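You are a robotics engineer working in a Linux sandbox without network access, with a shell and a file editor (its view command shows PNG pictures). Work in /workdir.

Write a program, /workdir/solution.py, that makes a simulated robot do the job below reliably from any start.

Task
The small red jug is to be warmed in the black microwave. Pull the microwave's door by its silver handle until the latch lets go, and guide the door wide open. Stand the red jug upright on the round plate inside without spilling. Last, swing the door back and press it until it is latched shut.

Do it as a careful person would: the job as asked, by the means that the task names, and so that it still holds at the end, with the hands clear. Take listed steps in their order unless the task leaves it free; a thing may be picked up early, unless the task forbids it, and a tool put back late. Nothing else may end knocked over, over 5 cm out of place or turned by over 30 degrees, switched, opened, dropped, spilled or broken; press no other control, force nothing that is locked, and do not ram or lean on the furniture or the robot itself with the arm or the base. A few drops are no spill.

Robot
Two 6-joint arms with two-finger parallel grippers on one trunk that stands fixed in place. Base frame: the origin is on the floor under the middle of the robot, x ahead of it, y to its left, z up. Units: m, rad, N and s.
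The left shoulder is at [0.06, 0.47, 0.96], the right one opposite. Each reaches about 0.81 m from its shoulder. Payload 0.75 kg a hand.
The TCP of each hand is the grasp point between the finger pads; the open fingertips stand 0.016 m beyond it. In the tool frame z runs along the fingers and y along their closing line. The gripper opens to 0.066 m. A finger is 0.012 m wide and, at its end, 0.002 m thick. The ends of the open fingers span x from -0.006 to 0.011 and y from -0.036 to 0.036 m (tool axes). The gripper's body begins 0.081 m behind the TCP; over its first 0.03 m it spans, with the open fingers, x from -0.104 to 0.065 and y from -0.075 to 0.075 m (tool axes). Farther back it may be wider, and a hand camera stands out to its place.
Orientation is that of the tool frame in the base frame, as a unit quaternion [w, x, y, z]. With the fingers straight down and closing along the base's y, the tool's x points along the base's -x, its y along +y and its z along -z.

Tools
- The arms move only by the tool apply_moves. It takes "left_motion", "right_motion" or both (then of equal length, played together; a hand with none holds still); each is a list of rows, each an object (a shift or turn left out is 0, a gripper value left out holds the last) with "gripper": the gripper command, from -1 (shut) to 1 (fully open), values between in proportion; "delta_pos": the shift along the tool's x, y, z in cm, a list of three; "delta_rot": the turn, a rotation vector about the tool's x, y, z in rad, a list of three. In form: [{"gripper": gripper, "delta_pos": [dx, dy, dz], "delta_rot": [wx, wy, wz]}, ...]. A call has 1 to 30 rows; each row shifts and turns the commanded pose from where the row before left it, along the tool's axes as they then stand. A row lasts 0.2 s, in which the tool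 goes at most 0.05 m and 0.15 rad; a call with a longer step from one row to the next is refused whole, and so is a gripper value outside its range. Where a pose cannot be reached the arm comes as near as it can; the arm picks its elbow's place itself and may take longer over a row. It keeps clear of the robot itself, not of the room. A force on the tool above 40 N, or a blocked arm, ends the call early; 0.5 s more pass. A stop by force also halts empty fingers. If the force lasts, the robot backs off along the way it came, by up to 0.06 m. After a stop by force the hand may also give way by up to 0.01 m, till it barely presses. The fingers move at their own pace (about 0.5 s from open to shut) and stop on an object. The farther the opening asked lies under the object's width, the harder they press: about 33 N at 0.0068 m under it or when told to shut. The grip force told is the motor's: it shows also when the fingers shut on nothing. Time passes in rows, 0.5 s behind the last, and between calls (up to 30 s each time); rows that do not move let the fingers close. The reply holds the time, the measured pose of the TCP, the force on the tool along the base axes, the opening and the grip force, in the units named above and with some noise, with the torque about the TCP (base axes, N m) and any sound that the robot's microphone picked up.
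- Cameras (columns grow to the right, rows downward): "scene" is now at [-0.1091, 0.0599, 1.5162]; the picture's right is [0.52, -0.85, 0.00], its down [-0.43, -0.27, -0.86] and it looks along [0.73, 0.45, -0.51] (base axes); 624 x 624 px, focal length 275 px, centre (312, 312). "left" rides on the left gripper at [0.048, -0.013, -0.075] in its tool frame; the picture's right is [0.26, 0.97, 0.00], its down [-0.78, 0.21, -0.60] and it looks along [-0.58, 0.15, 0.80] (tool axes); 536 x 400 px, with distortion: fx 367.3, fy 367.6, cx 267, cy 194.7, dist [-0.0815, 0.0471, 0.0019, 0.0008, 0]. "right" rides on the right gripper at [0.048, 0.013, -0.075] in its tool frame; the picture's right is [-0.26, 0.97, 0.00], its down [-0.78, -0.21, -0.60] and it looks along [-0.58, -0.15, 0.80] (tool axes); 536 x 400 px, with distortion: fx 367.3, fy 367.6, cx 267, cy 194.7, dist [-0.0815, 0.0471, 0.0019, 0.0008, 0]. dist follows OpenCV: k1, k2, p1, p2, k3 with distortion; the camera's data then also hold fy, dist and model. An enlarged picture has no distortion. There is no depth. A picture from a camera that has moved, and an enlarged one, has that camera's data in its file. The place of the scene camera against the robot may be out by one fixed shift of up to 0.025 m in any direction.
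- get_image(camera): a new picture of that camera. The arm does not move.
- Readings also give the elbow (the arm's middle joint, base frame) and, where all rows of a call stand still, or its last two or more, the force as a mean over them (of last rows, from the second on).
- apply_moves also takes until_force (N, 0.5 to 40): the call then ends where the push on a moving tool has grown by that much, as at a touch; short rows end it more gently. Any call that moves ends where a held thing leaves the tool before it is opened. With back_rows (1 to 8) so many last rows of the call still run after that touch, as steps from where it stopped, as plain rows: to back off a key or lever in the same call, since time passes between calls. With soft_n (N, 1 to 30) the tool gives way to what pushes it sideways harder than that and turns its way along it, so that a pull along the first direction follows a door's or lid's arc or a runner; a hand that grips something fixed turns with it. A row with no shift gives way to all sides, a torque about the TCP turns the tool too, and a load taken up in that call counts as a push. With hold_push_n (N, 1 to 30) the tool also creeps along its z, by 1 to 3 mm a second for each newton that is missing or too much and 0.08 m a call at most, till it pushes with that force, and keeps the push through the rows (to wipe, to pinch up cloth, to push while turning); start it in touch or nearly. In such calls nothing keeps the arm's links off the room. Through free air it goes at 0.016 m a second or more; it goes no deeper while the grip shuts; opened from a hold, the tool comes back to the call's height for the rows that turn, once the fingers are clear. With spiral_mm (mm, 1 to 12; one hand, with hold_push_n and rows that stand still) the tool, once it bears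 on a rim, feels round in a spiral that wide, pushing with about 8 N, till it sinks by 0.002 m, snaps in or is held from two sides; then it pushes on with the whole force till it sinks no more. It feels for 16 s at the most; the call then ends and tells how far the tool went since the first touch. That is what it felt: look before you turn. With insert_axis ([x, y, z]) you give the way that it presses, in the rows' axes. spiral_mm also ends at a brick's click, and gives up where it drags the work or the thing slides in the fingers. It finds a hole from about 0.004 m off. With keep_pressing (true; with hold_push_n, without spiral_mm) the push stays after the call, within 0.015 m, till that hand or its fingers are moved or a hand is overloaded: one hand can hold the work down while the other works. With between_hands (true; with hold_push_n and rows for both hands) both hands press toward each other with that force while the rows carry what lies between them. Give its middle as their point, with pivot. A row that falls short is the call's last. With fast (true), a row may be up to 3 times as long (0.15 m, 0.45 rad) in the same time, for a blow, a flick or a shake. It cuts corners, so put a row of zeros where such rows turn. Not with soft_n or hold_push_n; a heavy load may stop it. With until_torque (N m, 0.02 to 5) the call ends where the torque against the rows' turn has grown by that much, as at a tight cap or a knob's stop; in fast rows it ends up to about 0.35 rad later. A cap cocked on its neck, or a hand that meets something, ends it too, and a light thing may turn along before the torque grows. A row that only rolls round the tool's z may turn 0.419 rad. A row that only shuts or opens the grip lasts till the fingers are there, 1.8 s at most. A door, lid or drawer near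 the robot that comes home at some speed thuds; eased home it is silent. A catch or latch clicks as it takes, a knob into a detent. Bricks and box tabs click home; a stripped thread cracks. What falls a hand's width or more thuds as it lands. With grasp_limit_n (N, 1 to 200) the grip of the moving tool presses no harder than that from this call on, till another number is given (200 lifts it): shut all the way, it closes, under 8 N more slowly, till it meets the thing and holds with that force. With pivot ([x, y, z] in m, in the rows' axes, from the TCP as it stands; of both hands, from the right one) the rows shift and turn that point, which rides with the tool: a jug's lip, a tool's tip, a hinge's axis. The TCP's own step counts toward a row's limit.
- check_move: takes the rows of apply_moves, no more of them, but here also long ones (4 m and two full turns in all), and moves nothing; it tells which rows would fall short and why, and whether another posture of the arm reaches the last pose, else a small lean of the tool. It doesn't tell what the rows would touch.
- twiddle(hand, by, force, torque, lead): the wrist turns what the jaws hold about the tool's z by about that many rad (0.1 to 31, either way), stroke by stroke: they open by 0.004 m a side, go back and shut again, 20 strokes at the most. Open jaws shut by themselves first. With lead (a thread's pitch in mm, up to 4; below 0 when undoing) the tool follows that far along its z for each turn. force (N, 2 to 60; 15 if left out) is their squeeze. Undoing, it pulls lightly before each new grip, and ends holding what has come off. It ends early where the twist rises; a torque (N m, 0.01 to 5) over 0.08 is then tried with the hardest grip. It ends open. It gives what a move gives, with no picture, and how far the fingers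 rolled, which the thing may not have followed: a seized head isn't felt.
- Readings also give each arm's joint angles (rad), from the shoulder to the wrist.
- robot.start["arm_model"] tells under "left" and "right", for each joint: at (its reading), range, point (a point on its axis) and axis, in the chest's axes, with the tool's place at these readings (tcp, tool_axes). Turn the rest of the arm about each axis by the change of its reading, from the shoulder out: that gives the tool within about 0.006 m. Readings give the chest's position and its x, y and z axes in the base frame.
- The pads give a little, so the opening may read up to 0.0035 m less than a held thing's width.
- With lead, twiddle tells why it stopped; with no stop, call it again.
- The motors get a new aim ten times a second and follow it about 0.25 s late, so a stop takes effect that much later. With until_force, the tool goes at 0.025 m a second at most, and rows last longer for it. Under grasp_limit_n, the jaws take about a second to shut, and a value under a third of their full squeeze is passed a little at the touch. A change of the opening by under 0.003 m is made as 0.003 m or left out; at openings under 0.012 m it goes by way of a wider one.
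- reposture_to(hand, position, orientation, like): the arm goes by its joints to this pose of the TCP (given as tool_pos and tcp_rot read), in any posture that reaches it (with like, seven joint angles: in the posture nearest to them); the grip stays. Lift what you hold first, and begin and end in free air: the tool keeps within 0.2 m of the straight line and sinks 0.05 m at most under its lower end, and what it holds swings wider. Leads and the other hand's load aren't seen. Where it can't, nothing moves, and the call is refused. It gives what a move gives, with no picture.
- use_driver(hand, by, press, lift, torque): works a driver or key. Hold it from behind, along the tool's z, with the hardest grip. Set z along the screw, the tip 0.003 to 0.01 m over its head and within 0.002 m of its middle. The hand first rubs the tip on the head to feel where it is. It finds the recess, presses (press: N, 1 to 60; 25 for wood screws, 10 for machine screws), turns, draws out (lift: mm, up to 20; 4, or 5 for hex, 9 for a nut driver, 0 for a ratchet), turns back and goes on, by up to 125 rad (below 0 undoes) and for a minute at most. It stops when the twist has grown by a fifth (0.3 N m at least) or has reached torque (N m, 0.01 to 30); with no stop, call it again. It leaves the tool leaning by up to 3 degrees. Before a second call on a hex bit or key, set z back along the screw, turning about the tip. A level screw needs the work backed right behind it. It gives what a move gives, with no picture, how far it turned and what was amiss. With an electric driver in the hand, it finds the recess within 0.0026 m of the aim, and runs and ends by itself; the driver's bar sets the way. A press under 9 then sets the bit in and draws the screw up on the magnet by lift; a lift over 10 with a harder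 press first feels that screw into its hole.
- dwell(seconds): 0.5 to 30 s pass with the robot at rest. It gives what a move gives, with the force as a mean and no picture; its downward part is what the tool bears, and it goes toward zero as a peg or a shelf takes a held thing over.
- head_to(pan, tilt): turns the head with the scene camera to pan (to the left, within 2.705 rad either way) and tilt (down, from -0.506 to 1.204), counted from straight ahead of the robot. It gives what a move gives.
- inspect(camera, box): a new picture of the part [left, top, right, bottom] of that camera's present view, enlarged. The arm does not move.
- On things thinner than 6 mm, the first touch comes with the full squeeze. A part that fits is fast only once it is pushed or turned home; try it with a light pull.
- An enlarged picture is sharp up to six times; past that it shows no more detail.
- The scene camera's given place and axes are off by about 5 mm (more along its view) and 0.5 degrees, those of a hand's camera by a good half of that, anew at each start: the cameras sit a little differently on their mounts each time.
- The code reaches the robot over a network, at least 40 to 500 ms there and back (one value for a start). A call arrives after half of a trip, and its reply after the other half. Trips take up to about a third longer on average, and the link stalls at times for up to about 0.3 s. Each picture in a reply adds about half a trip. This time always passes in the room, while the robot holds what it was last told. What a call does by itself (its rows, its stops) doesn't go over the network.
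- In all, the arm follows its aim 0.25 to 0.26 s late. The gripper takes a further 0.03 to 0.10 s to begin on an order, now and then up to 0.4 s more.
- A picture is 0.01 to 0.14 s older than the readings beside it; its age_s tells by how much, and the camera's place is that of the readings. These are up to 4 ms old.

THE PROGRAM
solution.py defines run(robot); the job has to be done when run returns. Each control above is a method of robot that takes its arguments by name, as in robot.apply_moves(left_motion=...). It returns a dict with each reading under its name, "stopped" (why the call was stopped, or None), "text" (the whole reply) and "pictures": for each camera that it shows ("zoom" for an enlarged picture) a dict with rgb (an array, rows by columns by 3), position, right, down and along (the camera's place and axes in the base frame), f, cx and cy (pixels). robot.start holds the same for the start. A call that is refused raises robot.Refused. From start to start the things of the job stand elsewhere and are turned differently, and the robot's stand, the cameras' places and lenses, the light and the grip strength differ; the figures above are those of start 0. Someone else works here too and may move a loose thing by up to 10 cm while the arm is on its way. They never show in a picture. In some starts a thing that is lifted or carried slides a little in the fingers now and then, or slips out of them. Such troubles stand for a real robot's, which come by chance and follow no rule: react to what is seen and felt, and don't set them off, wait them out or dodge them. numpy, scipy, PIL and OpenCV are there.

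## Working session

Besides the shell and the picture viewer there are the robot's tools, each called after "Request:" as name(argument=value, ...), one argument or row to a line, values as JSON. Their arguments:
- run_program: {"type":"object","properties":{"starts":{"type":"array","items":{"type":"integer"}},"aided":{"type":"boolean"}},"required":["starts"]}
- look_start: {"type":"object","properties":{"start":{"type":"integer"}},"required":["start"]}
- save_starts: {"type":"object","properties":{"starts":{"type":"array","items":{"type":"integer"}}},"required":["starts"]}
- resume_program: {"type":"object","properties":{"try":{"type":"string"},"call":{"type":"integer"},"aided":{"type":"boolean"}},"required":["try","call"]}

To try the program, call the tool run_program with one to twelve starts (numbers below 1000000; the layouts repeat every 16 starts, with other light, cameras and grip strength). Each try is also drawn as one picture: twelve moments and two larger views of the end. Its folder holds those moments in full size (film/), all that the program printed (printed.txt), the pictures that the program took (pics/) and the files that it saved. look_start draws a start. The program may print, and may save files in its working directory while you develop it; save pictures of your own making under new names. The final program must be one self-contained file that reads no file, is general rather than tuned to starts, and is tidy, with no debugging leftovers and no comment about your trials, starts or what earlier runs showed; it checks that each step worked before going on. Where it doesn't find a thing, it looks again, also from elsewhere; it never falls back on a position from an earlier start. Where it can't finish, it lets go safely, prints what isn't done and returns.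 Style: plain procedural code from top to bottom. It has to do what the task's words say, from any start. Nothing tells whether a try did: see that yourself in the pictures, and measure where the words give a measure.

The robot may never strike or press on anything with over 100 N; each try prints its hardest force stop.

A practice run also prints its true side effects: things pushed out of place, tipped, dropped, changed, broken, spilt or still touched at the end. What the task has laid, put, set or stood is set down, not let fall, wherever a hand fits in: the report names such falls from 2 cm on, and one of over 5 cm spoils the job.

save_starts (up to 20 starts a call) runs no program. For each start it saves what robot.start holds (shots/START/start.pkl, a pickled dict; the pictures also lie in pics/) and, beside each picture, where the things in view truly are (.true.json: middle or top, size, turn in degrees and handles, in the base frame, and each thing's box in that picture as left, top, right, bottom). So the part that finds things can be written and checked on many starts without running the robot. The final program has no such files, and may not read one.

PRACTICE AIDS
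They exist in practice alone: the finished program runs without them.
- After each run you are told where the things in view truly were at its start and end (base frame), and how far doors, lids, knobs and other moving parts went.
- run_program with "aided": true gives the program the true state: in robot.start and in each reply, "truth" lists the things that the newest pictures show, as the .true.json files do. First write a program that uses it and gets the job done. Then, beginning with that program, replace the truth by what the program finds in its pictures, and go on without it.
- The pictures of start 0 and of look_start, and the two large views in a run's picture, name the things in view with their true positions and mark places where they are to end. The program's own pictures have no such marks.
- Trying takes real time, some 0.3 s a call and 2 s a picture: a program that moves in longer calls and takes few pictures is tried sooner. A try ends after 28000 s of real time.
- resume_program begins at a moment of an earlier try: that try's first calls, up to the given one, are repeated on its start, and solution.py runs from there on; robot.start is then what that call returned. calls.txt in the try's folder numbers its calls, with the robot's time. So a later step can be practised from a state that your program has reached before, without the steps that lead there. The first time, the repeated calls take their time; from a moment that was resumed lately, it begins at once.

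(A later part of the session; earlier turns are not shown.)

```bash
cd /workdir/dev/src; cat j_drawer.py k_spoon.py m_run.py
```

```text
# ---------------------------------------------------------------- the cutlery drawer

SHUT_PULL, DRAWER_FRONT, DRAWER_OUT = np.array([-0.084, -0.233, 0.744]), -0.05, 0.24


def find_pull():
    """The middle of the brass pull of the drawer under the oven."""
    guess = SHUT_PULL - job.drawer * X
    bar = np.pad(np.full((15, 121), 1 / (15 * 121), np.float32), 10)
    for aside in (0.0, -0.8, 0.25):
        if aside:
            travel(in_plane(job.shoulder + 0.35 * heading(bearing(guess) + aside) + 0.35 * Z, 20 * DEG))
        picture, _ = flat_view(oven_zoom(guess, 70), guess, -0.001 * Y, -0.001 * X, (130, 90))
        red, _, blue = cv2.split(picture.astype(np.float32))
        brass = np.clip(4 * (red - blue) / (red + blue + 20), 0, 1)
        score, at = peak(cv2.matchTemplate(brass, bar, cv2.TM_CCOEFF))
        trace('pull', score, at, picture=picture)
        if score > 0.3:
            return guess - 0.001 * np.array([at[1], at[0], 0])
    require(False, "the drawer's pull wasn't found")


def pull_pose(pull, out):
    """The hand on the pull, one finger behind it; it stands steeper the nearer the drawer comes."""
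    place, axes = in_plane(np.r_[SHUT_PULL[0] - out, pull[1:]], (40 + 175 * out) * DEG)
    closing = np.cross(axes[:, 2], Y)
    closing /= -np.sign(closing @ axes[:, 0]) * np.linalg.norm(closing)
    return place, np.c_[np.cross(closing, axes[:, 2]), closing, axes[:, 2]]


def slide_drawer(hand_at, goal):
    """Take the hand along the drawer's run in short legs, yielding up or down; where it sticks, at another pace."""
    lead, sink = 0.0, 0.003
    for out in np.linspace(job.drawer, goal, int(abs(goal - job.drawer) / 0.035) + 2)[1:]:
        pose = moved(hand_at(out), [-lead, 0, -sink])
        if not any(glide(pose, pace=pace) for pace in (0.01, 0.004, 0.02, 0.02, 0.02)):
            return False
        trace('leg', out, lead, sink, true_pose()[0] - hand_at(out)[0], job.reply[job.hand + '_ft_force'])
        lead = np.clip(lead + true_pose()[0][0] - hand_at(out)[0][0], -0.02, 0.035)
        sink = np.clip(sink - job.reply[job.hand + '_ft_force'][2] / 10000, -0.002, 0.009)
    return True


def open_drawer():
    """Take the drawer by its pull and ease it out."""
    for attempt in range(5):
        pull = find_pull()
        job.drawer = SHUT_PULL[0] - pull[0]
        if job.drawer > DRAWER_OUT - 0.008:
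            return
        require(attempt < 4, "the drawer didn't open")
        pose = pull_pose(pull, job.drawer)
        travel(backed(pose, 0.14), 0.034)
        if reach(backed(pose, 0.03)) and reach(pose, pace=0.008) and shut_on(0.004, 0.016):
            trace('on pull', width(), true_pose()[0] - pose[0])
            slide_drawer(lambda out: pull_pose(pull, out), DRAWER_OUT)
            job.drawer = SHUT_PULL[0] - true_pose()[0][0]
            trace('slid', job.drawer, width(), job.reply[job.hand + '_ft_force'], job.heard)
        glide(backed(let_go(0.03), 0.14), pace=0.015)


def shut_drawer():
    """Push the drawer home with the shut fingers, till its catch clicks."""
    def pushing(out):
        return backed(in_plane(np.array([DRAWER_FRONT - out, SHUT_PULL[1], 0.79]), (35 + 170 * out) * DEG), FINGERTIP)

    for pace in (0.005, 0.012, 0.02):
        job.heard, job.drawer = '', SHUT_PULL[0] - find_pull()[0]
        if job.drawer < 0.002:
            return
        travel(backed(pushing(job.drawer + 0.025), 0.12), 0.0)
        reach(pushing(job.drawer + 0.025))
        if slide_drawer(pushing, min(job.drawer, 0.01)):
            for out in np.arange(0.0, -0.031, -pace):
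                free = glide(pushing(out), pace=pace)
                trace('pushed', out, true_pose()[0] - pushing(0)[0], job.reply[job.hand + '_ft_force'], job.heard)
                if 'click' in job.heard or not free:
                    break
        job.drawer = max(pushing(0)[0][0] - true_pose()[0][0], 0.0)
        glide(pushing(job.drawer + 0.02), backed(pushing(job.drawer + 0.02), 0.12))
        if 'click' in job.heard:
            return
    require(SHUT_PULL[0] - find_pull()[0] < 0.002, "the drawer didn't click shut")


# ---------------------------------------------------------------- a spoon from the drawer

SPOON_LENGTH, SPOON_WIDTH, DRAWER_FLOOR = 0.194, (0.004, 0.016), 0.695
# Its outline from above, in mm from its middle. A lying spoon is given by the place of its handle's end and its yaw.
SPOON = np.array([[-97, 6.5], *[[66 - 31 * np.cos(a), 19.5 * np.sin(a)] for a in np.linspace(0.13, 6.15, 19)],
                  [-97, -6.5], [-97, 6.5]])
STEM = np.array([[40, 3.3], [-50, 6.5], [-50, -6.5], [40, -3.3]])
SPOON_GRIP = 0.074


def lane_pose(x, z, pitch):
    """The hand in line with the spoon's own place, by its fingertips; x goes along with the drawer."""
    tips = np.array([x - job.drawer, job.spoon_home[0][1], z])
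    yaw = bearing(tips) if abs(bearing(tips)) < 5 * DEG else 0.0
    return backed((tips, facing(yaw, pitch * DEG)), FINGERTIP)


def spoon_pose(x, z, rise, length, pitch):
    """The fingertips on a spoon that rises from its bowl's tip at x and z, that length from the tip."""
    return lane_pose(x - length * np.cos(rise * DEG), z + length * np.sin(rise * DEG), pitch)


def find_spoon(guess):
    """Look for a spoon near the guess with the hand's camera, from one place after another; None if there is none."""
    end, yaw = guess
    along, across = heading(yaw), heading(yaw + np.pi / 2)
    for height, aside in ((0.13, 0.0), (0.11, 0.03), (0.11, -0.03)):
        place = end + 0.08 * along + aside * across - height * facing(yaw, 73 * DEG)[:, 2] + 0.03 * Z
        travel((place, facing(yaw, 108 * DEG)), 0.066)
        cam = hand_picture()
        score, middle, turn = find_outline(cam, SPOON, end + SPOON_LENGTH / 2 * along + 0.003 * Z, along, across,
                                           (25, 30), np.arange(-15, 15.1, 1.5) * DEG)
        found = middle - SPOON_LENGTH / 2 * heading(yaw + turn) - 0.003 * Z, yaw + turn
        trace('spoon', score, found[0], found[1] / DEG, cam=cam)
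        if score > 0.32:
            return found
    return None


def lying_pose(spoon, grip_at):
    """The hand on a lying spoon, from above and that far from its end."""
    return backed((spoon[0] + grip_at * heading(spoon[1]), facing(spoon[1], 71 * DEG)), FINGERTIP)


def leaning_way(grip_at):
    """The hand's poses that take the spoon from the drawer's floor to lean on its front."""
    return [spoon_pose(x, z, rise, SPOON_LENGTH - grip_at, 71 + rise) for x, z, rise in
            ((0.179, 0.726, 9), (0.15, 0.732, 29), (0.101, 0.739, 44), (0.053, 0.719, 57), (0.047, 0.69, 59))]


def lay_flat(way, grip_at):
    """Carry the spoon, held from above, along the way to its own place, and let go of it."""
    pose = lying_pose(job.spoon_home, grip_at)
    if carry(way + [moved(pose, 0.008 * Z)], 0.012):
        touch_down(pose, 0.006)
    glide(moved(let_go(0.026), 0.17 * Z))


def lean_spoon(spoon):
    """Lean the lying spoon on the drawer's front. False if it was missed or lost, or had to be laid straight first."""
    grip_at = np.clip(SPOON_GRIP, *(np.array([0.073, 0.09]) - job.drawer - spoon[0][0]))
    pose = lying_pose(spoon, grip_at)
    travel(moved(pose, 0.17 * Z), 0.026)
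    reach(moved(pose, 0.03 * Z), moved(pose, 0.012 * Z))
    touch_down(pose, 0.006)
    if shut_on(*SPOON_WIDTH) and abs(grip_at - SPOON_GRIP) > 0.004:
        lay_flat([moved(pose, 0.008 * Z)], grip_at)
        return False
    if holds(*SPOON_WIDTH) and carry(leaning_way(grip_at), 0.012):
        settle()
    leaning = holds(*SPOON_WIDTH)
    trace('leaning', width(), grip_at, true_pose()[0] - leaning_way(grip_at)[-1][0], cam=hand_picture())
    glide(moved(let_go(0.03), 0.05 * Z), lane_pose(0.0, 0.9, 110))
    return leaning


def take_spoon_end():
    """Take the leaning spoon by the end of its handle, in line with the fingers, and lift it out."""
    glide(lane_pose(-0.006, 0.912, 90), lane_pose(-0.016, 0.867, 53), opening=0.034)
    settle(0.003)
    reach(lane_pose(-0.046, 0.842, 53), pace=0.008)
    trace('at end', true_pose()[0] - lane_pose(-0.046, 0.842, 53)[0], cam=hand_picture())
    if shut_on(*SPOON_WIDTH):
        hold([backed(true_pose(), -far)[0] for far in (0.05, 0.09, 0.13, 0.16)], [0.01, 0.012, 0.02, 0.025])
    else:
        grip(0.034)
    carry([lane_pose(-0.036, 0.89, 53), lane_pose(0.004, 1.04, 50)], 0.015)
    return holds(*SPOON_WIDTH)


def spoon_droop():
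    """Hold the spoon up before the sideboard and see by what angle it droops; None if it hangs or is gone."""
    travel(lane_pose(0.004, 1.04, 50))
    cam, droops = {**job.lens, 'rgb': hand_picture()['rgb']}, np.arange(-4, 21, 2) * DEG
    scores = np.array([find_outline(cam, STEM, 0.005 * Z + 0.032 * along, along, Y, (12, 6), np.arange(-4, 5) * DEG)[0]
                       for along in (about('y', droop)[:, 2] for droop in droops)])
    droop = np.average(droops, weights=np.maximum(scores - scores.max() + 0.05, 0.0)) - 2 * DEG
    trace('armed', width(), scores.max(), droop / DEG, cam=cam)
    return droop if holds(*SPOON_WIDTH) and scores.max() > 0.57 else None


def lay_spoon():
    """Stand the held spoon on its bowl in its own place and lower its handle, even if it hangs from the fingers."""
    def leaning(rise):
        x = np.interp(rise, [10, 30, 72, 85], [0.2, 0.165, 0.162, 0.145])
        z = DRAWER_FLOOR + np.interp(rise, [45, 65], [0.002, 0.01])
        pitch = np.interp(rise, [0, 10, 20, 56, 85], [100, 99, 90, 54, 83])
        return backed(spoon_pose(x, z, rise, 0.183, pitch), -0.011)

    travel(moved(leaning(85), 0.19 * Z))
    if carry([moved(leaning(85), 0.02 * Z)], 0.015) and carry([leaning(rise) for rise in range(85, 4, -5)], 0.01):
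        touch_down(leaning(2), 0.006)
    trace('laid', width(), true_pose()[0] - leaning(2)[0], cam=hand_picture())
    glide(moved(let_go(0.03), 0.03 * Z), lane_pose(0.03, 0.89, 95))


def tidy_spoon():
    """How the spoon lies in its own place; None if it is lost. If it leans on the drawer's front, it is laid down."""
    hold([], [])
    spoon = find_spoon(job.spoon_home)
    if spoon is None:
        snapshot('lost')
        way = leaning_way(SPOON_GRIP)
        glide(lane_pose(0.0, 0.9, 110), moved(way[-1], 0.05 * Z), opening=0.04)
        if reach(way[-1], pace=0.008) and shut_on(*SPOON_WIDTH):
            lay_flat(way[::-1], SPOON_GRIP)
        else:
            glide(moved(let_go(0.04), 0.05 * Z), lane_pose(0.0, 0.9, 110))
        spoon = find_spoon(job.spoon_home)
    if spoon is None:
        print("Not done: putting a spoon back (it isn't seen in its place in the drawer).")
        job.spoon_home = None
    return spoon


def fetch_spoon():
    """Take a spoon from the drawer so that it sticks out from the fingers: the same one again, unless it is lost."""
    for _ in range(5):
        spoon = tidy_spoon() if job.spoon_home else None
        if spoon is None:
            open_drawer()
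            job.spoon_home = spoon = find_spoon((np.array([-job.drawer, -0.27, DRAWER_FLOOR]), 0.0))
            require(spoon, 'no spoon was found')
            snapshot('drawer')
        if lean_spoon(spoon) and take_spoon_end():
            snapshot('armed')
            return
    require(False, "the spoon couldn't be picked up")


# ---------------------------------------------------------------- drawing the jug within reach

# The spoon slants down from the fingers. How far beyond the TCP lie the crook between stem and bowl, and the tip.
CROOK, BOWL_TIP = 0.107, 0.167
WITHIN_REACH = 0.685
SAFE_TOP = np.array([0.075, -0.46]), np.array([0.33, -0.06])


def sweep_of(foot, side, short):
    """The jug's bearings and the distances it gains in a sweep to that side, as long as it stays well on the top.

    The sweep goes only sideways till a jug, of which the crook falls so far short, has slid into it.
    """
    arcs = np.arange(0.0, 0.4, 0.005)
    gains = np.maximum(arcs - 2.5 * short, 0.0) / 1.75
    angles = bearing(foot) + side * arcs / (distance(foot) - gains / 2)
    spots = job.shoulder[:2] + (distance(foot) - gains)[:, None] * np.c_[np.cos(angles), np.sin(angles)]
    low, high = np.minimum(SAFE_TOP[0], spots[0] - 0.001), np.maximum(SAFE_TOP[1], spots[0] + 0.001)
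    count = np.argmin(np.r_[np.all((low < spots) & (spots < high), axis=1), False])
    return angles[:count], gains[:count]


def plan_stroke(foot, yaws, droop):
    """Poses that slide the spoon in beside the jug, sweep it inward with the jug in its crook and draw it out.

    The jug's handle may lie at any of the yaws. A flatter hand reaches farther, and it keeps the bowl of a
    drooping spoon above the oven's top, so that it doesn't catch on the edge.
    """
    far, angle, strokes = distance(foot), bearing(foot), []
    pitch = np.clip(17 * DEG - droop, 9 * DEG, np.interp(far, [0.82, 0.85], [13, 9]) * DEG)
    height = max(0.066 - 0.001 * pitch / DEG, BOWL_TIP * np.sin(pitch + droop) + 0.005)
    wrist_height = OVEN_TOP + height + 0.002 + HAND * np.sin(pitch) - job.shoulder[2]
    longest = np.sqrt((LONGEST - 0.002) ** 2 - wrist_height ** 2) + HAND * np.cos(pitch) + CROOK
    first = min(far + 0.006, longest)

    def rake(towards, out, lift, slant=pitch):
        place = job.shoulder + (out - CROOK) * heading(towards)
        return in_plane(np.r_[place[:2], OVEN_TOP + height + lift], slant)

    for side in (1, -1):
        handle = max(-side * 0.066 * np.sin(yaws - angle))
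        # A handle that points to the robot on the spoon's side rolls the jug outward.
        rolled = max(-side * 0.022 * np.sin(yaws - angle) * (np.cos(yaws - angle) < 0.1))
        short = max(far + max(rolled, 0.0) + 0.006 - longest, 0.0)
        angles, gains = sweep_of(foot, side, short)
        count = np.sum(first - gains > 0.657)
        if count > 5 and short < 0.05:
            rank = short > 0.028, round(-gains[count - 1], 2), handle
            strokes.append((rank, side, handle, short, angles[:count], first - gains[:count]))
    require(strokes, 'the spoon has no room or reach to draw the jug nearer')
    _, side, handle, short, angles, outs = min(strokes)
    lane = angle - side * (max(handle, JUG_RADIUS) + 0.042) / far
    angles = angles - side * (0.03 + min(short, 0.015)) / far
    clear, last = angles[-1] - side * 0.06 / outs[-1], outs[-1]
    trace('stroke', pitch / DEG, height, far, first, last, side, (angles[-1] - angles[0]) / DEG, handle, short)
    way_in = [rake(lane, first - 0.17, 0.07), rake(lane, first - 0.17, 0.022, 15 * DEG),
              rake(lane, first - 0.05, 0.01), rake(lane, first, 0.002)]
    way_back = [rake(clear, min(last + 0.015, first), 0.004), rake(clear, min(last - 0.01, 0.74), 0.11),
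                rake(clear, 0.56, 0.11)]
    return way_in, [rake(towards, out, 0.0) for towards, out in zip(angles, outs)], way_back


def rake_jug():
    """Draw the jug nearer, stroke by stroke, for as long as the spoon sits well in the hand."""
    for _ in range(5):
        droop = spoon_droop()
        if droop is None:
            return
        cam, foot = find_jug()
        if distance(foot) < WITHIN_REACH:
            return
        yaws = np.arange(0, 360, 6) * DEG
        scores = handle_scores(cam, foot, yaws)
        way_in, sweep, way_back = plan_stroke(foot, yaws[scores > scores.max() - 0.15], droop)
        travel(way_in[0])
        glide(way_in[1], pace=0.015)
        settle(0.003)
        if holds(*SPOON_WIDTH) and jug_ahead(foot, 0.012)[1] is not None and glide(*way_in[2:], pace=0.015):
            settle(0.002)
            trace('lane', width(), true_pose()[0] - way_in[-1][0], cam=oven_zoom(foot, 60))
            swept = carry(sweep, 0.008)
            trace('swept', width(), true_pose()[0] - sweep[-1][0], cam=oven_zoom(foot, 100))
            carry(way_back if swept else [moved(backed(pose_of(job.q), 0.05), 0.02 * Z), way_back[-1]], 0.015)
        else:
            carry(way_in[::-1], 0.015)


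def bring_jug_nearer():
    """Borrow a spoon, draw the jug nearer with it and lay it back."""
    fetch_spoon()
    try:
        rake_jug()
    finally:
        snapshot('raked')
        if holds(*SPOON_WIDTH):
            lay_spoon()
        hold([], [])
        snapshot('laid')


# ---------------------------------------------------------------- the job

def load_jug():
    """Bring the jug within reach, turn it so that it can be carried, and stand it on the plate."""
    for attempt in range(8):
        foot, yaw = look_at_jug()
        hook, likeness = plan_hook(foot, yaw), 0.65 - 0.02 * attempt
        turn = None if hook else plan_turn(foot, yaw)
        trace('plan', foot, yaw / DEG, distance(foot), hook and hook[1][:, 2], turn and (turn[0][1][:, 2], turn[1][0], turn[1][1][:, 2]))
        if hook:
            if grip_jug(foot, yaw, hook, likeness) and put_jug_in(hook):
                snapshot('placed')
                return
        elif turn:
            if grip_jug(foot, yaw, turn[0], likeness):
                turn_jug(*turn)
                snapshot('turned')
        else:
            bring_jug_nearer()
    require(False, "the jug couldn't be picked up")


def withdraw():
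    travel(in_plane(job.shoulder + 0.25 * heading(bearing(HANDLE)) + 0.3 * Z, 30 * DEG), 0.066)


def let_go_safely():
    """If the fingers still grip something: lower it till it rests, if it is loose; then open them and back away."""
    if job.reply[job.hand + '_grip_force'] < 10 or holds(-1.0, 0.004):
        return
    pose = true_pose()
    for depth in np.arange(0.005, 0.4, 0.005) if len(job.load) else []:
        if not glide(moved(pose, -depth * Z), pace=0.005) or true_pose()[0][2] > pose[0][2] - depth + 0.01:
            break
    glide(backed(let_go(min(job.reply[job.hand + '_width'] + 0.025, 0.066)), 0.06), pace=0.012)


def done(what, step):
    """Do a step of the job. If it fails, tell what isn't done and let go of what the hand holds."""
    try:
        step()
    except (RuntimeError, job.robot.Refused) as trouble:
        print(f'Not done: {what} ({trouble}).')
        trace('FAILED', what, trouble)
        with suppress(RuntimeError, job.robot.Refused):
            let_go_safely()
        return False
    return True


def run(robot):
    job.robot, job.reply, job.heard = robot, robot.start, ''
    job.door, job.drawer, job.spoon_home, job.load = 0.0, 0.0, None, np.zeros((0, 4))
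    job.jug_box = [[0.0, -0.489, OVEN_TOP], [0.36, 0.0, OVEN_TOP + JUG_HEIGHT]]
    if not done('the whole job', find_oven):
        return
    trace('oven', job.shoulder, job.offsets, job.scene['position'])
    if done('the whole job', calibrate) and done('the whole job', open_door):
        snapshot('open')
        loaded = done('standing the jug on the plate and latching the door', load_jug)
        if job.spoon_home:
            done('putting the spoon back', tidy_spoon)
        if job.drawer > 0.003:
            done('shutting the drawer', shut_drawer)
        if loaded:
            done('latching the door', shut_door)
    done('drawing the hand back', withdraw)
```

```bash
cd /workdir/dev/src; cat h_findjug.py i_carry.py x_log.py r4.py e19.py; cat ../../rs.sh ../../b.sh
```

```text
# ---------------------------------------------------------------- seeing the jug

JUG_RADIUS, JUG_HEIGHT = 0.026, 0.065
# The middle line of its handle: how far out from the jug's axis, and how high.
JUG_HANDLE = np.array([[0.025, 0.056], [0.049, 0.056], [0.057, 0.052], [0.06, 0.044], [0.06, 0.032],
                       [0.057, 0.024], [0.049, 0.0205], [0.025, 0.0205]])


def jug_edges(from_above):
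    """Points of the red body's outline with outward normals, along a view, across it and up."""
    edges = [[0, side * np.interp(z, [0, 0.025], [0.0235, JUG_RADIUS]), z, 0, side, 0]
             for side in (-1, 1) for z in np.linspace(0.004, 0.05, 12)]
    for angle in np.linspace(-1, 1, 7):
        edges.append([*(-0.0235 * heading(angle)), 0, 0, -1])
        edges.append([*(-JUG_RADIUS * heading(angle) + 0.062 * Z), 0, 0, 1])
        if from_above:
            edges.append([*(JUG_RADIUS * heading(angle) + JUG_HEIGHT * Z), 0, 0, 1])
    return np.hsplit(np.array(edges), 2)


def redness(picture):
    red, green, _ = cv2.split(picture.astype(np.float32))
    return np.clip((red - green) / (red + green + 40) / 0.25, 0, 1)


def view_axes(cam, feet):
    ray = (feet - cam['position']) * [1, 1, 0]
    far = np.linalg.norm(ray, axis=-1, keepdims=True)
    across = np.cross(Z, ray / far) / np.sqrt(1 - np.minimum(JUG_RADIUS / far, 0.8) ** 2)
    return np.stack([ray / far, across, np.broadcast_to(Z, ray.shape)], -2)


def fit_jug(cam, guess, leeway):
    """The middle of the jug's foot, within the leeway of the guess and at its height; None if it isn't there."""
    points, normals = jug_edges(cam['position'][2] - guess[2] > 0.2)
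    colour = cam['rgb'].astype(np.float32) / 255
    # Its mirror image in the oven's top is as red as the jug, but darker.
    layers = np.dstack([redness(cam['rgb']) * np.clip(0.4 + 3 * (colour[..., 0] - colour[..., 1]), 0, 1), colour])
    scale = cam['f'] / np.linalg.norm(guess - cam['position'])
    for step in (0.004, 0.002, 0.0006)[leeway < 0.02:]:
        shifts = np.mgrid[-3 * leeway:3 * leeway:2 * step, -leeway:leeway:step, 0:1].reshape(3, -1).T
        feet = guess + shifts[np.hypot(*shifts.T[:2]) < max(leeway, 0.025)] @ view_axes(cam, guess)
        smooth = cv2.GaussianBlur(layers, (0, 0), max(0.6 * step * scale, 0.8))
        pixels = np.array([project(cam, feet[:, None] + (points + side * step * normals) @ view_axes(cam, feet)) - 0.5
                           for side in (-1, 1)], np.float32)
        inner, outer = (cv2.remap(smooth, spots, None, cv2.INTER_LINEAR) for spots in pixels)
        shown = np.all((pixels > 0) & (pixels < np.array(smooth.shape[1::-1]) - 1), axis=(0, 3))
        weight = shown / np.maximum(shown.sum(1, keepdims=True), len(points) / 2)
        score = ((inner - outer)[..., 0] * weight).sum(1)
        if step == 0.002 and score.max() < 0.2:
            return None
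        if step < 0.004:
            score = 0.3 * score + (np.sqrt(np.linalg.norm((inner - outer)[..., 1:], axis=2)) * weight).sum(1)
        guess, leeway = feet[score.argmax()], 3 * step
    return guess


def body_points(foot, margin):
    return np.array([foot + (JUG_RADIUS + margin) * heading(angle) + z * Z
                     for angle in np.arange(24) * 15 * DEG for z in (0, 0.062 + 3 * margin)])


def handle_scores(cam, foot, yaws):
    """For each yaw, how much red beside the body the handle would explain."""
    along, across, _ = view_axes(cam, foot)
    middle, far = foot + 0.035 * Z, (foot - cam['position']) @ along
    picture, inside = flat_view(cam, middle, 0.0005 * across, -0.0005 * Z, (160, 110))

    def drawn(points):
        rays = points - cam['position']
        flat = cam['position'] + rays * far / (rays @ along)[:, None] - middle
        return np.rint(np.c_[flat @ across, -flat[:, 2]] / 0.0005 + [160, 110]).astype(np.int32)

    gain = (redness(picture) - 0.45) * inside
    cv2.fillConvexPoly(gain, cv2.convexHull(drawn(body_points(foot, 0.0015))), 0)
    scores = []
    for yaw in yaws:
        line = drawn(foot + JUG_HANDLE @ [heading(yaw), Z])
        thickness = int(19 * far / (far + 0.05 * heading(yaw) @ along))
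        scores.append(gain[cv2.polylines(np.zeros(gain.shape, np.uint8), [line], False, 1, thickness) > 0].sum())
    return np.array(scores) / 1000


def jug_likeness(foot, yaw):
    """How well, from 0 to 1, the red in the hand's picture covers a jug that stands there."""
    cam, handle = hand_picture(), foot + JUG_HANDLE @ [heading(yaw), Z]
    scale = cam['f'] / ((handle.mean(0) - cam['position']) @ cam['along'])
    shape = np.zeros(cam['rgb'].shape[:2], np.uint8)
    cv2.fillConvexPoly(shape, cv2.convexHull(project(cam, body_points(foot, 0.0)).astype(np.int32)), 1)
    cv2.polylines(shape, [project(cam, handle).astype(np.int32)], False, 1, int(0.0095 * scale))
    red = (redness(cam['rgb']) > 0.5) & (cv2.distanceTransform(1 - shape, cv2.DIST_L2, 3) < 0.025 * scale)
    trace('like', (red & shape).sum() / max((red | shape).sum(), 1), cam=cam, foot=foot, yaw=yaw)
    return (red & shape).sum() / max((red | shape).sum(), 1)


def in_sight(foot):
    """Whether the arm keeps out of the scene camera's view of a jug that stands there."""
    centres, radii = balls(job.q, 0.066)
    ray, offsets = foot + 0.03 * Z - job.scene['position'], centres - job.scene['position']
    share = offsets @ ray / (ray @ ray)
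    return np.all(np.linalg.norm(offsets - np.outer(share, ray), axis=1) > radii + 0.045 * share)


def find_jug():
    """The scene camera's picture of the oven's top, and the foot of the jug on it."""
    middle = np.array([0.17, -0.26, OVEN_TOP])
    half = int(0.32 * job.scene['f'] / np.linalg.norm(middle - job.scene['position']))
    outward = 1 if job.hand == 'left' else -1
    for aside in (0.0, 0.3, 0.7, -0.7):
        if aside:
            travel(in_plane(job.shoulder + 0.3 * heading(bearing(middle) + outward * aside) + 0.32 * Z, 24 * DEG))
        cam = oven_zoom(middle + 0.03 * Z, half)
        foot = fit_jug(cam, middle, 0.27)
        trace('jug', foot, foot is not None and in_sight(foot), cam=cam)
        if foot is not None and in_sight(foot):
            job.jug_box = [foot - [0.07, 0.07, 0.0], foot + [0.07, 0.07, JUG_HEIGHT]]
            return cam, foot
    require(False, "the jug wasn't found")


def jug_ahead(foot, leeway):
    """The hand's picture, and the foot set right to the side by it; None if the jug isn't within the leeway."""
    cam = hand_picture()
    seen, (along, across, _) = fit_jug(cam, foot, leeway), view_axes(cam, foot)
    far = (foot - cam['position']) @ along
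    trace('ahead', None if seen is None else view_axes(cam, foot) @ (seen - foot), cam=cam, foot=foot)
    if seen is None or abs((seen - foot) @ across) > leeway or abs((seen - foot) @ along) > leeway + 0.06 * far:
        return cam, None
    return cam, foot + (seen - foot) @ across * across


def look_at_jug():
    """The jug's foot and the yaw of its handle, as both cameras see them. A hidden handle is sought from aside."""
    yaws = np.arange(0, 360, 3) * DEG
    for _ in range(4):
        scene, foot = find_jug()
        back = max(0.15, distance(foot) - 0.6)
        travel(in_plane(foot - back * heading(bearing(foot)) + 0.09 * Z, 28 * DEG), 0.066)
        cam, seen = jug_ahead(foot, 0.012)
        if seen is None:
            continue
        scores = handle_scores(scene, foot, yaws) + handle_scores(cam, seen, yaws)
        yaw = bearing(foot) + (-30 if job.hand == 'left' else 30) * DEG
        aslant = foot - (back + 0.04) * heading(yaw) + 0.1 * Z, facing(yaw, 28 * DEG)
        trace('yaw', scores.max(), yaws[scores.argmax()] / DEG)
        if scores.max() < 1.5 and distance(foot) < 0.74 and solve(aslant) is not None:
            travel(aslant)
            cam, again = jug_ahead(seen, 0.012)
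            scores += handle_scores(cam, seen if again is None else again, yaws)
            trace('yaw', scores.max(), yaws[scores.argmax()] / DEG)
        return seen, yaws[scores.argmax()]
    require(False, "the jug wasn't seen by both cameras")


# ---------------------------------------------------------------- carrying the jug

# How high on the jug to grip, the pitch, and the angles of its handle to the fingers that this allows.
GRASPS = ((0.04, 21, ((0, 105), (157, 180))), (0.047, 15, ((0, 45), (157, 180))))
# It is carried with one finger through its handle and the other under its spout, both this far past its axis.
HOOK_HEIGHT, HOOK_PITCH, HOOK_DEPTH = 0.04, 21 * DEG, 0.008
JUG_WIDTH = 0.04, 0.058


def lifted(pose):
    return moved(backed(pose, 0.008), 0.01 * Z)


def raised(pose):
    """The pose at the height for carrying, drawn back only as far as the arm's reach asks for."""
    top = moved(pose, 0.03 * Z)
    while span(top) > 0.595:
        top = moved(top, -0.002 * heading(bearing(top[0])))
    return top


def can_grasp(pose):
    q = solve(lifted(pose))
    path = None if q is None else joint_path(q, [pose, backed(pose, 0.1)])
    if path is None or any(clearance(q, jug=False) < 0.0 for q in path[::4]):
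        return False
    return abs(q[3]) < 0.1 or min(q[4] for q in path) > 0.25


def hook_pose(foot, yaw):
    return backed((foot + HOOK_HEIGHT * Z, facing(yaw, HOOK_PITCH)), -HOOK_DEPTH)


def plan_hook(foot, yaw):
    """The hand's pose with a finger through the handle; None if the arm can't take it."""
    side = np.copysign(1, wrap(yaw - bearing(foot)))
    for angle in (85, 80, 90, 76, 94):
        pose = hook_pose(foot, yaw - side * angle * DEG)
        if abs(wrap(yaw - side * angle * DEG - bearing(foot))) < 42 * DEG and span(pose) < 0.595 and can_grasp(pose):
            return pose
    return None


def plan_turn(foot, yaw):
    """A grasp on the jug's body, and the pose that leaves it near the oven's edge with its handle to the side."""
    goal = foot - max(foot[0] - 0.072, 0.0) / np.cos(bearing(foot)) * heading(bearing(foot))
    goal[1] = np.clip(goal[1], -0.42, -0.08)
    found, turns = [], np.arange(-42, 43, 3)
    for height, pitch, spans in GRASPS:
        starts, ends = ([(turn, (at + height * Z, facing(bearing(at) + turn * DEG, pitch * DEG))) for turn in turns]
                        for at in (foot, goal))
        ends = [(turn, pose) for turn, pose in ends if span(pose) < 0.595 and can_grasp(pose)]
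        for turn, pose in starts:
            angle = wrap(yaw - bearing(foot) - turn * DEG) / DEG
            if any(low <= abs(angle) <= high for low, high in spans) and can_grasp(pose):
                hindrance = np.interp(abs(angle), [20, 45, 105, 157, 175], [0, 10, 40, 25, 10]) + 21 - pitch
                for last, end in ends:
                    left_over = abs(abs(wrap((angle + last) * DEG)) / DEG - 85)
                    found.append((hindrance + 0.01 * (turn ** 2 + last ** 2) + 0.03 * left_over ** 2, pose, end))
    return min(found, key=lambda plan: plan[0])[1:] if found else None


def grip_jug(foot, yaw, pose, likeness):
    """Grip the jug. False, with the hand open and clear, if it has moved or wasn't caught."""
    travel(backed(pose, 0.11), 0.066)
    settle(0.003)
    if jug_likeness(foot, yaw) < likeness:
        return False
    reach(backed(pose, 0.05), pace=0.015)
    if jug_likeness(foot, yaw) > likeness and glide(pose, pace=0.008):
        settle()
        trace('at jug', true_pose()[0] - pose[0], cam=hand_picture())
        hold([foot + 0.055 * Z, foot + 0.045 * heading(yaw) + 0.055 * Z], [0.03, 0.022])
        if shut_on(*JUG_WIDTH):
            return True
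    leave_jug()
    return False


def leave_jug():
    glide(backed(let_go(0.066), 0.11), pace=0.01)


def turn_jug(pose, end):
    """Shift and turn the gripped jug just above the oven's top, and let go of it."""
    if carry([moved(lifted(pose), -0.004 * Z), moved(end, 0.006 * Z)], 0.01):
        touch_down(end, 0.003)
    trace('turned', width(), true_pose()[0] - end[0], cam=hand_picture())
    leave_jug()


def ways_in():
    """Spots on the plate, the nearest to its middle first, each with the hand's way there from the oven's mouth."""
    middle, low = PLATE - 0.025 * heading(bearing(PLATE)), PLATE[2] + HOOK_HEIGHT + 0.014
    for shift in sorted(np.mgrid[-0.04:0.001:0.02, -0.06:0.061:0.02, 0:1].reshape(3, -1).T, key=np.linalg.norm):
        end = np.r_[(middle + shift)[:2], low]
        for side in PLATE[1] + np.array([0, 0.03, -0.03, 0.06, -0.06]):
            mouth = np.array([-0.075, side, low])
            line = plane_line([mouth, end - 0.115 * heading(bearing(end)), end], HOOK_PITCH)
            yield middle + shift, [moved(pose, np.interp(pose[0][0], [-0.075, 0.035, 0.07], [0.02, 0.008, 0]) * Z)
                                   for pose in [in_plane(mouth, HOOK_PITCH), *line]]


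def plate_is_reachable(angle):
    """Whether the arm gets to the plate past a door that is open so far."""
    return any(all(q is not None and clearance(q, 0.052, DOOR, angle) > 0.005 for q in map(solve, way))
               for _, way in ways_in())


def plan_carry(pose):
    """A spot on the plate, the way to the oven's mouth and the way in; None if there is no free way."""
    start = raised(pose)[0]
    drawn = start - 0.06 * heading(bearing(start))
    for spot, ((mouth, _), *way_in) in ways_in():
        to_mouth = [lifted(pose), raised(pose), in_plane(drawn, HOOK_PITCH)]
        to_mouth += plane_line([drawn, np.r_[mouth[:2], start[2]], mouth], HOOK_PITCH)
        path = joint_path(job.q, to_mouth + way_in)
        if path is not None and all(clearance(q, 0.052, jug=False) > 0.009 for q in path[:16:-3]):
            return spot, to_mouth, way_in
    return None


def stand_jug(spot, way_back):
    """Set the held jug down at the spot on the plate, leave the oven and see on the way that the jug stands."""
    touch_down(in_plane(spot + HOOK_HEIGHT * Z, HOOK_PITCH), 0.012)
    rest = let_go(0.066)
    trace('released', true_pose()[0] - spot - HOOK_HEIGHT * Z, cam=hand_picture())
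    way_out = [pose for pose in way_back if distance(pose[0]) < distance(spot) - 0.074]
    glide(backed(rest, 0.035), way_out[0], pace=0.012)
    foot = np.r_[backed(rest, HOOK_DEPTH)[0][:2], PLATE[2]]
    seen = any(jug_ahead(foot, leeway)[1] is not None for leeway in (0.018, 0.05))
    carry(way_out, 0.02)
    require(seen, "the jug isn't seen standing on the plate")


def put_jug_in(pose):
    """Carry the gripped jug to the plate and stand it there. False if it had to go back to the pose, or was lost."""
    plan = plan_carry(pose)
    if plan is None:
        leave_jug()
    require(plan, 'the arm has no free way to the plate')
    spot, to_mouth, way_in = plan
    trace('carry', spot, to_mouth[-1][0])
    if carry(to_mouth[:2], 0.006) and carry(to_mouth[1:], 0.018) and holds(*JUG_WIDTH):
        job.jug_box = NOWHERE
        settle(0.003)
        trace('mouth', width(), true_pose()[0] - to_mouth[-1][0], cam=hand_picture())
        if carry(way_in, 0.012) and holds(*JUG_WIDTH):
            trace('inside', width(), true_pose()[0] - way_in[-1][0], cam=hand_picture())
            stand_jug(spot, way_in[::-1] + to_mouth[-1:])
            return True
    if holds(*JUG_WIDTH):
        carry(way_in[::-1] + to_mouth[::-1], 0.012)
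        touch_down(pose, 0.009)
    leave_jug()
    return False


import pickle, base64, zlib
np.set_printoptions(precision=4, suppress=True, linewidth=250)
LOG = []
def trace(tag, *shown, **more):
    LOG.append(dict(tag=tag, shown=shown, clock=job.reply.get('clock'), truth=job.reply.get('truth'), **more))
    open('trace.txt', 'a').write(' '.join(['%.0f' % job.reply.get('clock', 0), tag] + [('%.4g' % s if isinstance(s, float) else str(s)) for s in shown]) + '\n')
def snapshot(tag):
    state = {k: v for k, v in vars(job).items() if k not in ('robot', 'reply')}
    state['scene'] = {**job.scene, 'rgb': np.zeros((624, 624, 0))}
    pickle.dump(state, open('state_%s.pkl' % tag, 'wb'))
    trace('snapshot ' + tag)
def dump():
    for l in LOG:
        if 'cam' in l: l['cam'] = {**l['cam'], 'rgb': cv2.imencode('.jpg', l['cam']['rgb'], [1, 97])[1]}
    pickle.dump(LOG, open('log.pkl', 'wb'))
def begin(robot):
    job.robot, job.reply, job.heard = robot, robot.start, ''
    job.door, job.drawer, job.spoon_home, job.load = 0.0, 0.0, None, np.zeros((0, 4))
    job.jug_box = [[0.0, -0.489, OVEN_TOP], [0.36, 0.0, 1.22]]
def record():
    q = read_joints()
    LOG.append(dict(tag='move', clock=job.reply.get('clock'), w=width(), text=job.reply['text'][:300], goal=job.q - job.offsets, qm=q, qc=joints_for(job.aim, q, job.read_shoulder, True), F=job.reply[job.hand + '_ft_force'], M=job.reply.get(job.hand + '_moment'), shoulder=job.read_shoulder))
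def width():
    return job.reply[job.hand + '_width'], job.reply[job.hand + '_grip_force']
def finish():
    loaded = done('jug', load_jug)
    if job.spoon_home: done('spoon', tidy_spoon)
    if job.drawer > 0.003: done('drawer', shut_drawer)
    if loaded: done('door', shut_door)
do_job = run
def run(robot):
    try:
        do_job(robot)
    finally:
        dump()
def run(robot):
    restore(robot)
    try:
        start_afresh()
        point = np.array([-0.18, -0.05, 1.01])
        trace('door', job.door / DEG, cam=oven_zoom(point, 130))
        withdraw()
        trace('door', job.door / DEG, cam=oven_zoom(point, 130))
    finally:
        dump()
#!/bin/bash
# rs.sh RUN TAG runfile : build a resume program with the embedded state; prints the call number
cd /workdir; python3 - "$@" <<'P'
import sys,base64,zlib,re
r,tag=sys.argv[1:3]
b=base64.b64encode(zlib.compress(open(f'runs/{r}/state_{tag}.pkl','rb').read())).decode()
open('dev/src/y_state.py','w').write(f'''
def restore(robot):
    begin(robot)
    vars(job).update(pickle.loads(zlib.decompress(base64.b64decode("{b}"))))
''')
t=[float(l.split()[0]) for l in open(f'runs/{r}/trace.txt') if 'snapshot '+tag in l][-1]
print([l.strip() for l in open(f'runs/{r}/calls.txt') if re.match(r'\d+ [\d.]+ s',l) and abs(float(l.split()[1])-t)<2])
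P
cd dev/src; /workdir/mk.sh $(ls [a-w]_*.py) x_log.py y_state.py $3
#!/bin/bash
cd /workdir/dev/src; /workdir/mk.sh $(ls [a-w]_*.py) x_log.py $1
```

```bash
cd /workdir; cat dev/logs.py; cat dev/stands.py; cat dev/ed.py; cat runs/046_start143/trace.txt | cut -c1-200 | grep -v '^[0-9]* settle' | tail -70
```

```text
import pickle,cv2
def load(r):
    L=pickle.load(open(f'/workdir/runs/{r}/log.pkl','rb'))
    for l in L:
        if 'cam' in l and l['cam']['rgb'].ndim<3: l['cam']['rgb']=cv2.imdecode(l['cam']['rgb'],1)
    return L
import sys,os;sys.path[:0]=['/workdir','/workdir/dev']
from solution import *
STANDS={'A':((.632,.623),0,'left'),'B':((.632,.723),0,'left'),'C':((.431,.675),45,'left'),'D':((.605,-.289),-45,'right')}
LAYOUT='ABABAABBCABBAABD'.replace('ABABAABB','ABABAAAB')
def stand(n):
    o,yaw,h=STANDS[n];job.hand=h;job.read_shoulder=np.array([.06,.47 if h=='left' else -.47,.96]);job.base_axes=about('z',-yaw*DEG)
    job.shoulder=job.base_axes@(job.read_shoulder-[*o,0]);job.offsets=np.array([-yaw*DEG,0,0,0,0,0.]);job.load=np.zeros((0,4));job.door=0;job.drawer=0
    job.jug_box=[[0.03,-0.489,1.15],[0.33,-0.2,1.22]]
def sub(f,a,b):
    s=open(f).read(); assert s.count(a)==1,(f,a,s.count(a)); open(f,'w').write(s.replace(a,b))
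def between(f,a,b,new):
    s=open(f).read(); i=s.index(a); j=s.index(b,i) if b else len(s); open(f,'w').write(s[:i]+new+s[j:])
1 afresh None (0.0659, 0.0) [ 0.      0.0012 -0.0006  0.0021  0.0015 -0.0013]
6 afresh None (0.0659, 0.0) [-0.0004  0.0012 -0.0006 -0.      0.0015 -0.0004]
14 afresh None (0.0659, 0.1) [ 0.0005 -0.0007 -0.0012 -0.0007  0.0018  0.003 ]
14 oven [-0.2418 -0.494   0.96  ] [0.7811 0.     0.     0.     0.     0.    ] [-0.6506 -0.322   1.5033]
19 view [-0.16, -0.18, 1.08] [] inf
22 view [-0.16, -0.35, 1.04] ['clock', 'time', 'keys'] 1.748
25 view [-0.14, -0.44, 1.1] ['clock', 'time', 'keys'] 0.3671
29 view [-0.14, -0.35, 0.93] ['clock', 'time'] 0.1494
32 view [-0.2, -0.34, 1.13] ['clock', 'time', 'keys'] 0.1111
45 view [-0.24, -0.16, 1.04] [] inf
56 view [-0.23, -0.33, 0.93] ['clock', 'time', 'keys'] 0.06866
66 tips 2
66 calibrated 7.27 [-1.3099 -0.0197 -0.0292  0.1309  0.8669 -4.2257] [-0.2555 -0.5032  0.9587] [-0.0036  0.0005  0.0024  0.0013  0.0011 -0.001 ] [ 0.1  0.1 -0.9  0.1  0.1 -0.1 -0.4  0.2 -0.4 -0.4  0.4
66 swing [83.     45.     20.     90.      2.2918]
84 handle 0 (0.0119, 33.1) [-0.0009  0.0001  0.0013]
89 pulled 10.13 (0.0119, 33.2)  [5.7, -2.6, 0.2]
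96 swung 82.63 (0.0115, 33.0)  [-6.8, -22.2, 0.2] [ 0.0014  0.     -0.    ]
101 snapshot open
101 jug [ 0.1072 -0.3775  1.15  ] True
111 ahead [-0.0028 -0.0035  0.    ]
111 yaw 1.7286984 84
111 plan [ 0.1081 -0.3809  1.15  ] 84 0.3837 [ 0.9334 -0.0163 -0.3584] None
114 like 0.8601
117 like 0.7685
121 at jug [-0.0006 -0.0001 -0.001 ]
123 carry [ 0.1734 -0.1491  0.912 ] [-0.075 -0.195  0.986]
141 mouth (0.0464, 32.7) [-0.0016  0.0003 -0.0006]
150 inside (0.0464, 33.1) [ 0.0003 -0.0013 -0.0021]
153 down 9 [ 1.8818 -0.135   9.4946] [4.2, 0.9, 5.2]
155 down 6 [ 2.633  -2.0928  5.792 ] [1.7, -1.4, 4.8]
156 down 3 [ 2.571  -2.1816  1.8947] [4.5, -0.1, 5.2]
157 down 2.602e-15 [ 2.6981 -2.3192 -0.805 ] [4.9, -0.4, 5.5]
158 down -3 [ 2.2043 -2.2318 -2.9061] [3.1, -0.4, 6.4]
160 down -6 [ 2.7933 -1.9456 -3.0159] [2.3, -0.4, 7.8]
162 released [ 0.0028 -0.0021 -0.0033]
166 ahead [0.0036 0.     0.    ]
170 snapshot placed
189 handle 82.63 (0.0, 24.5) [0.0037 0.0002 0.0005]
203 handle 82.63 (0.0, 22.7) [ 0.0004 -0.0006  0.0021]
213 handle 82.63 (0.0, 25.0) [ 0.     -0.0002 -0.0001]
218 FAILED latching the door the door didn't latch
```

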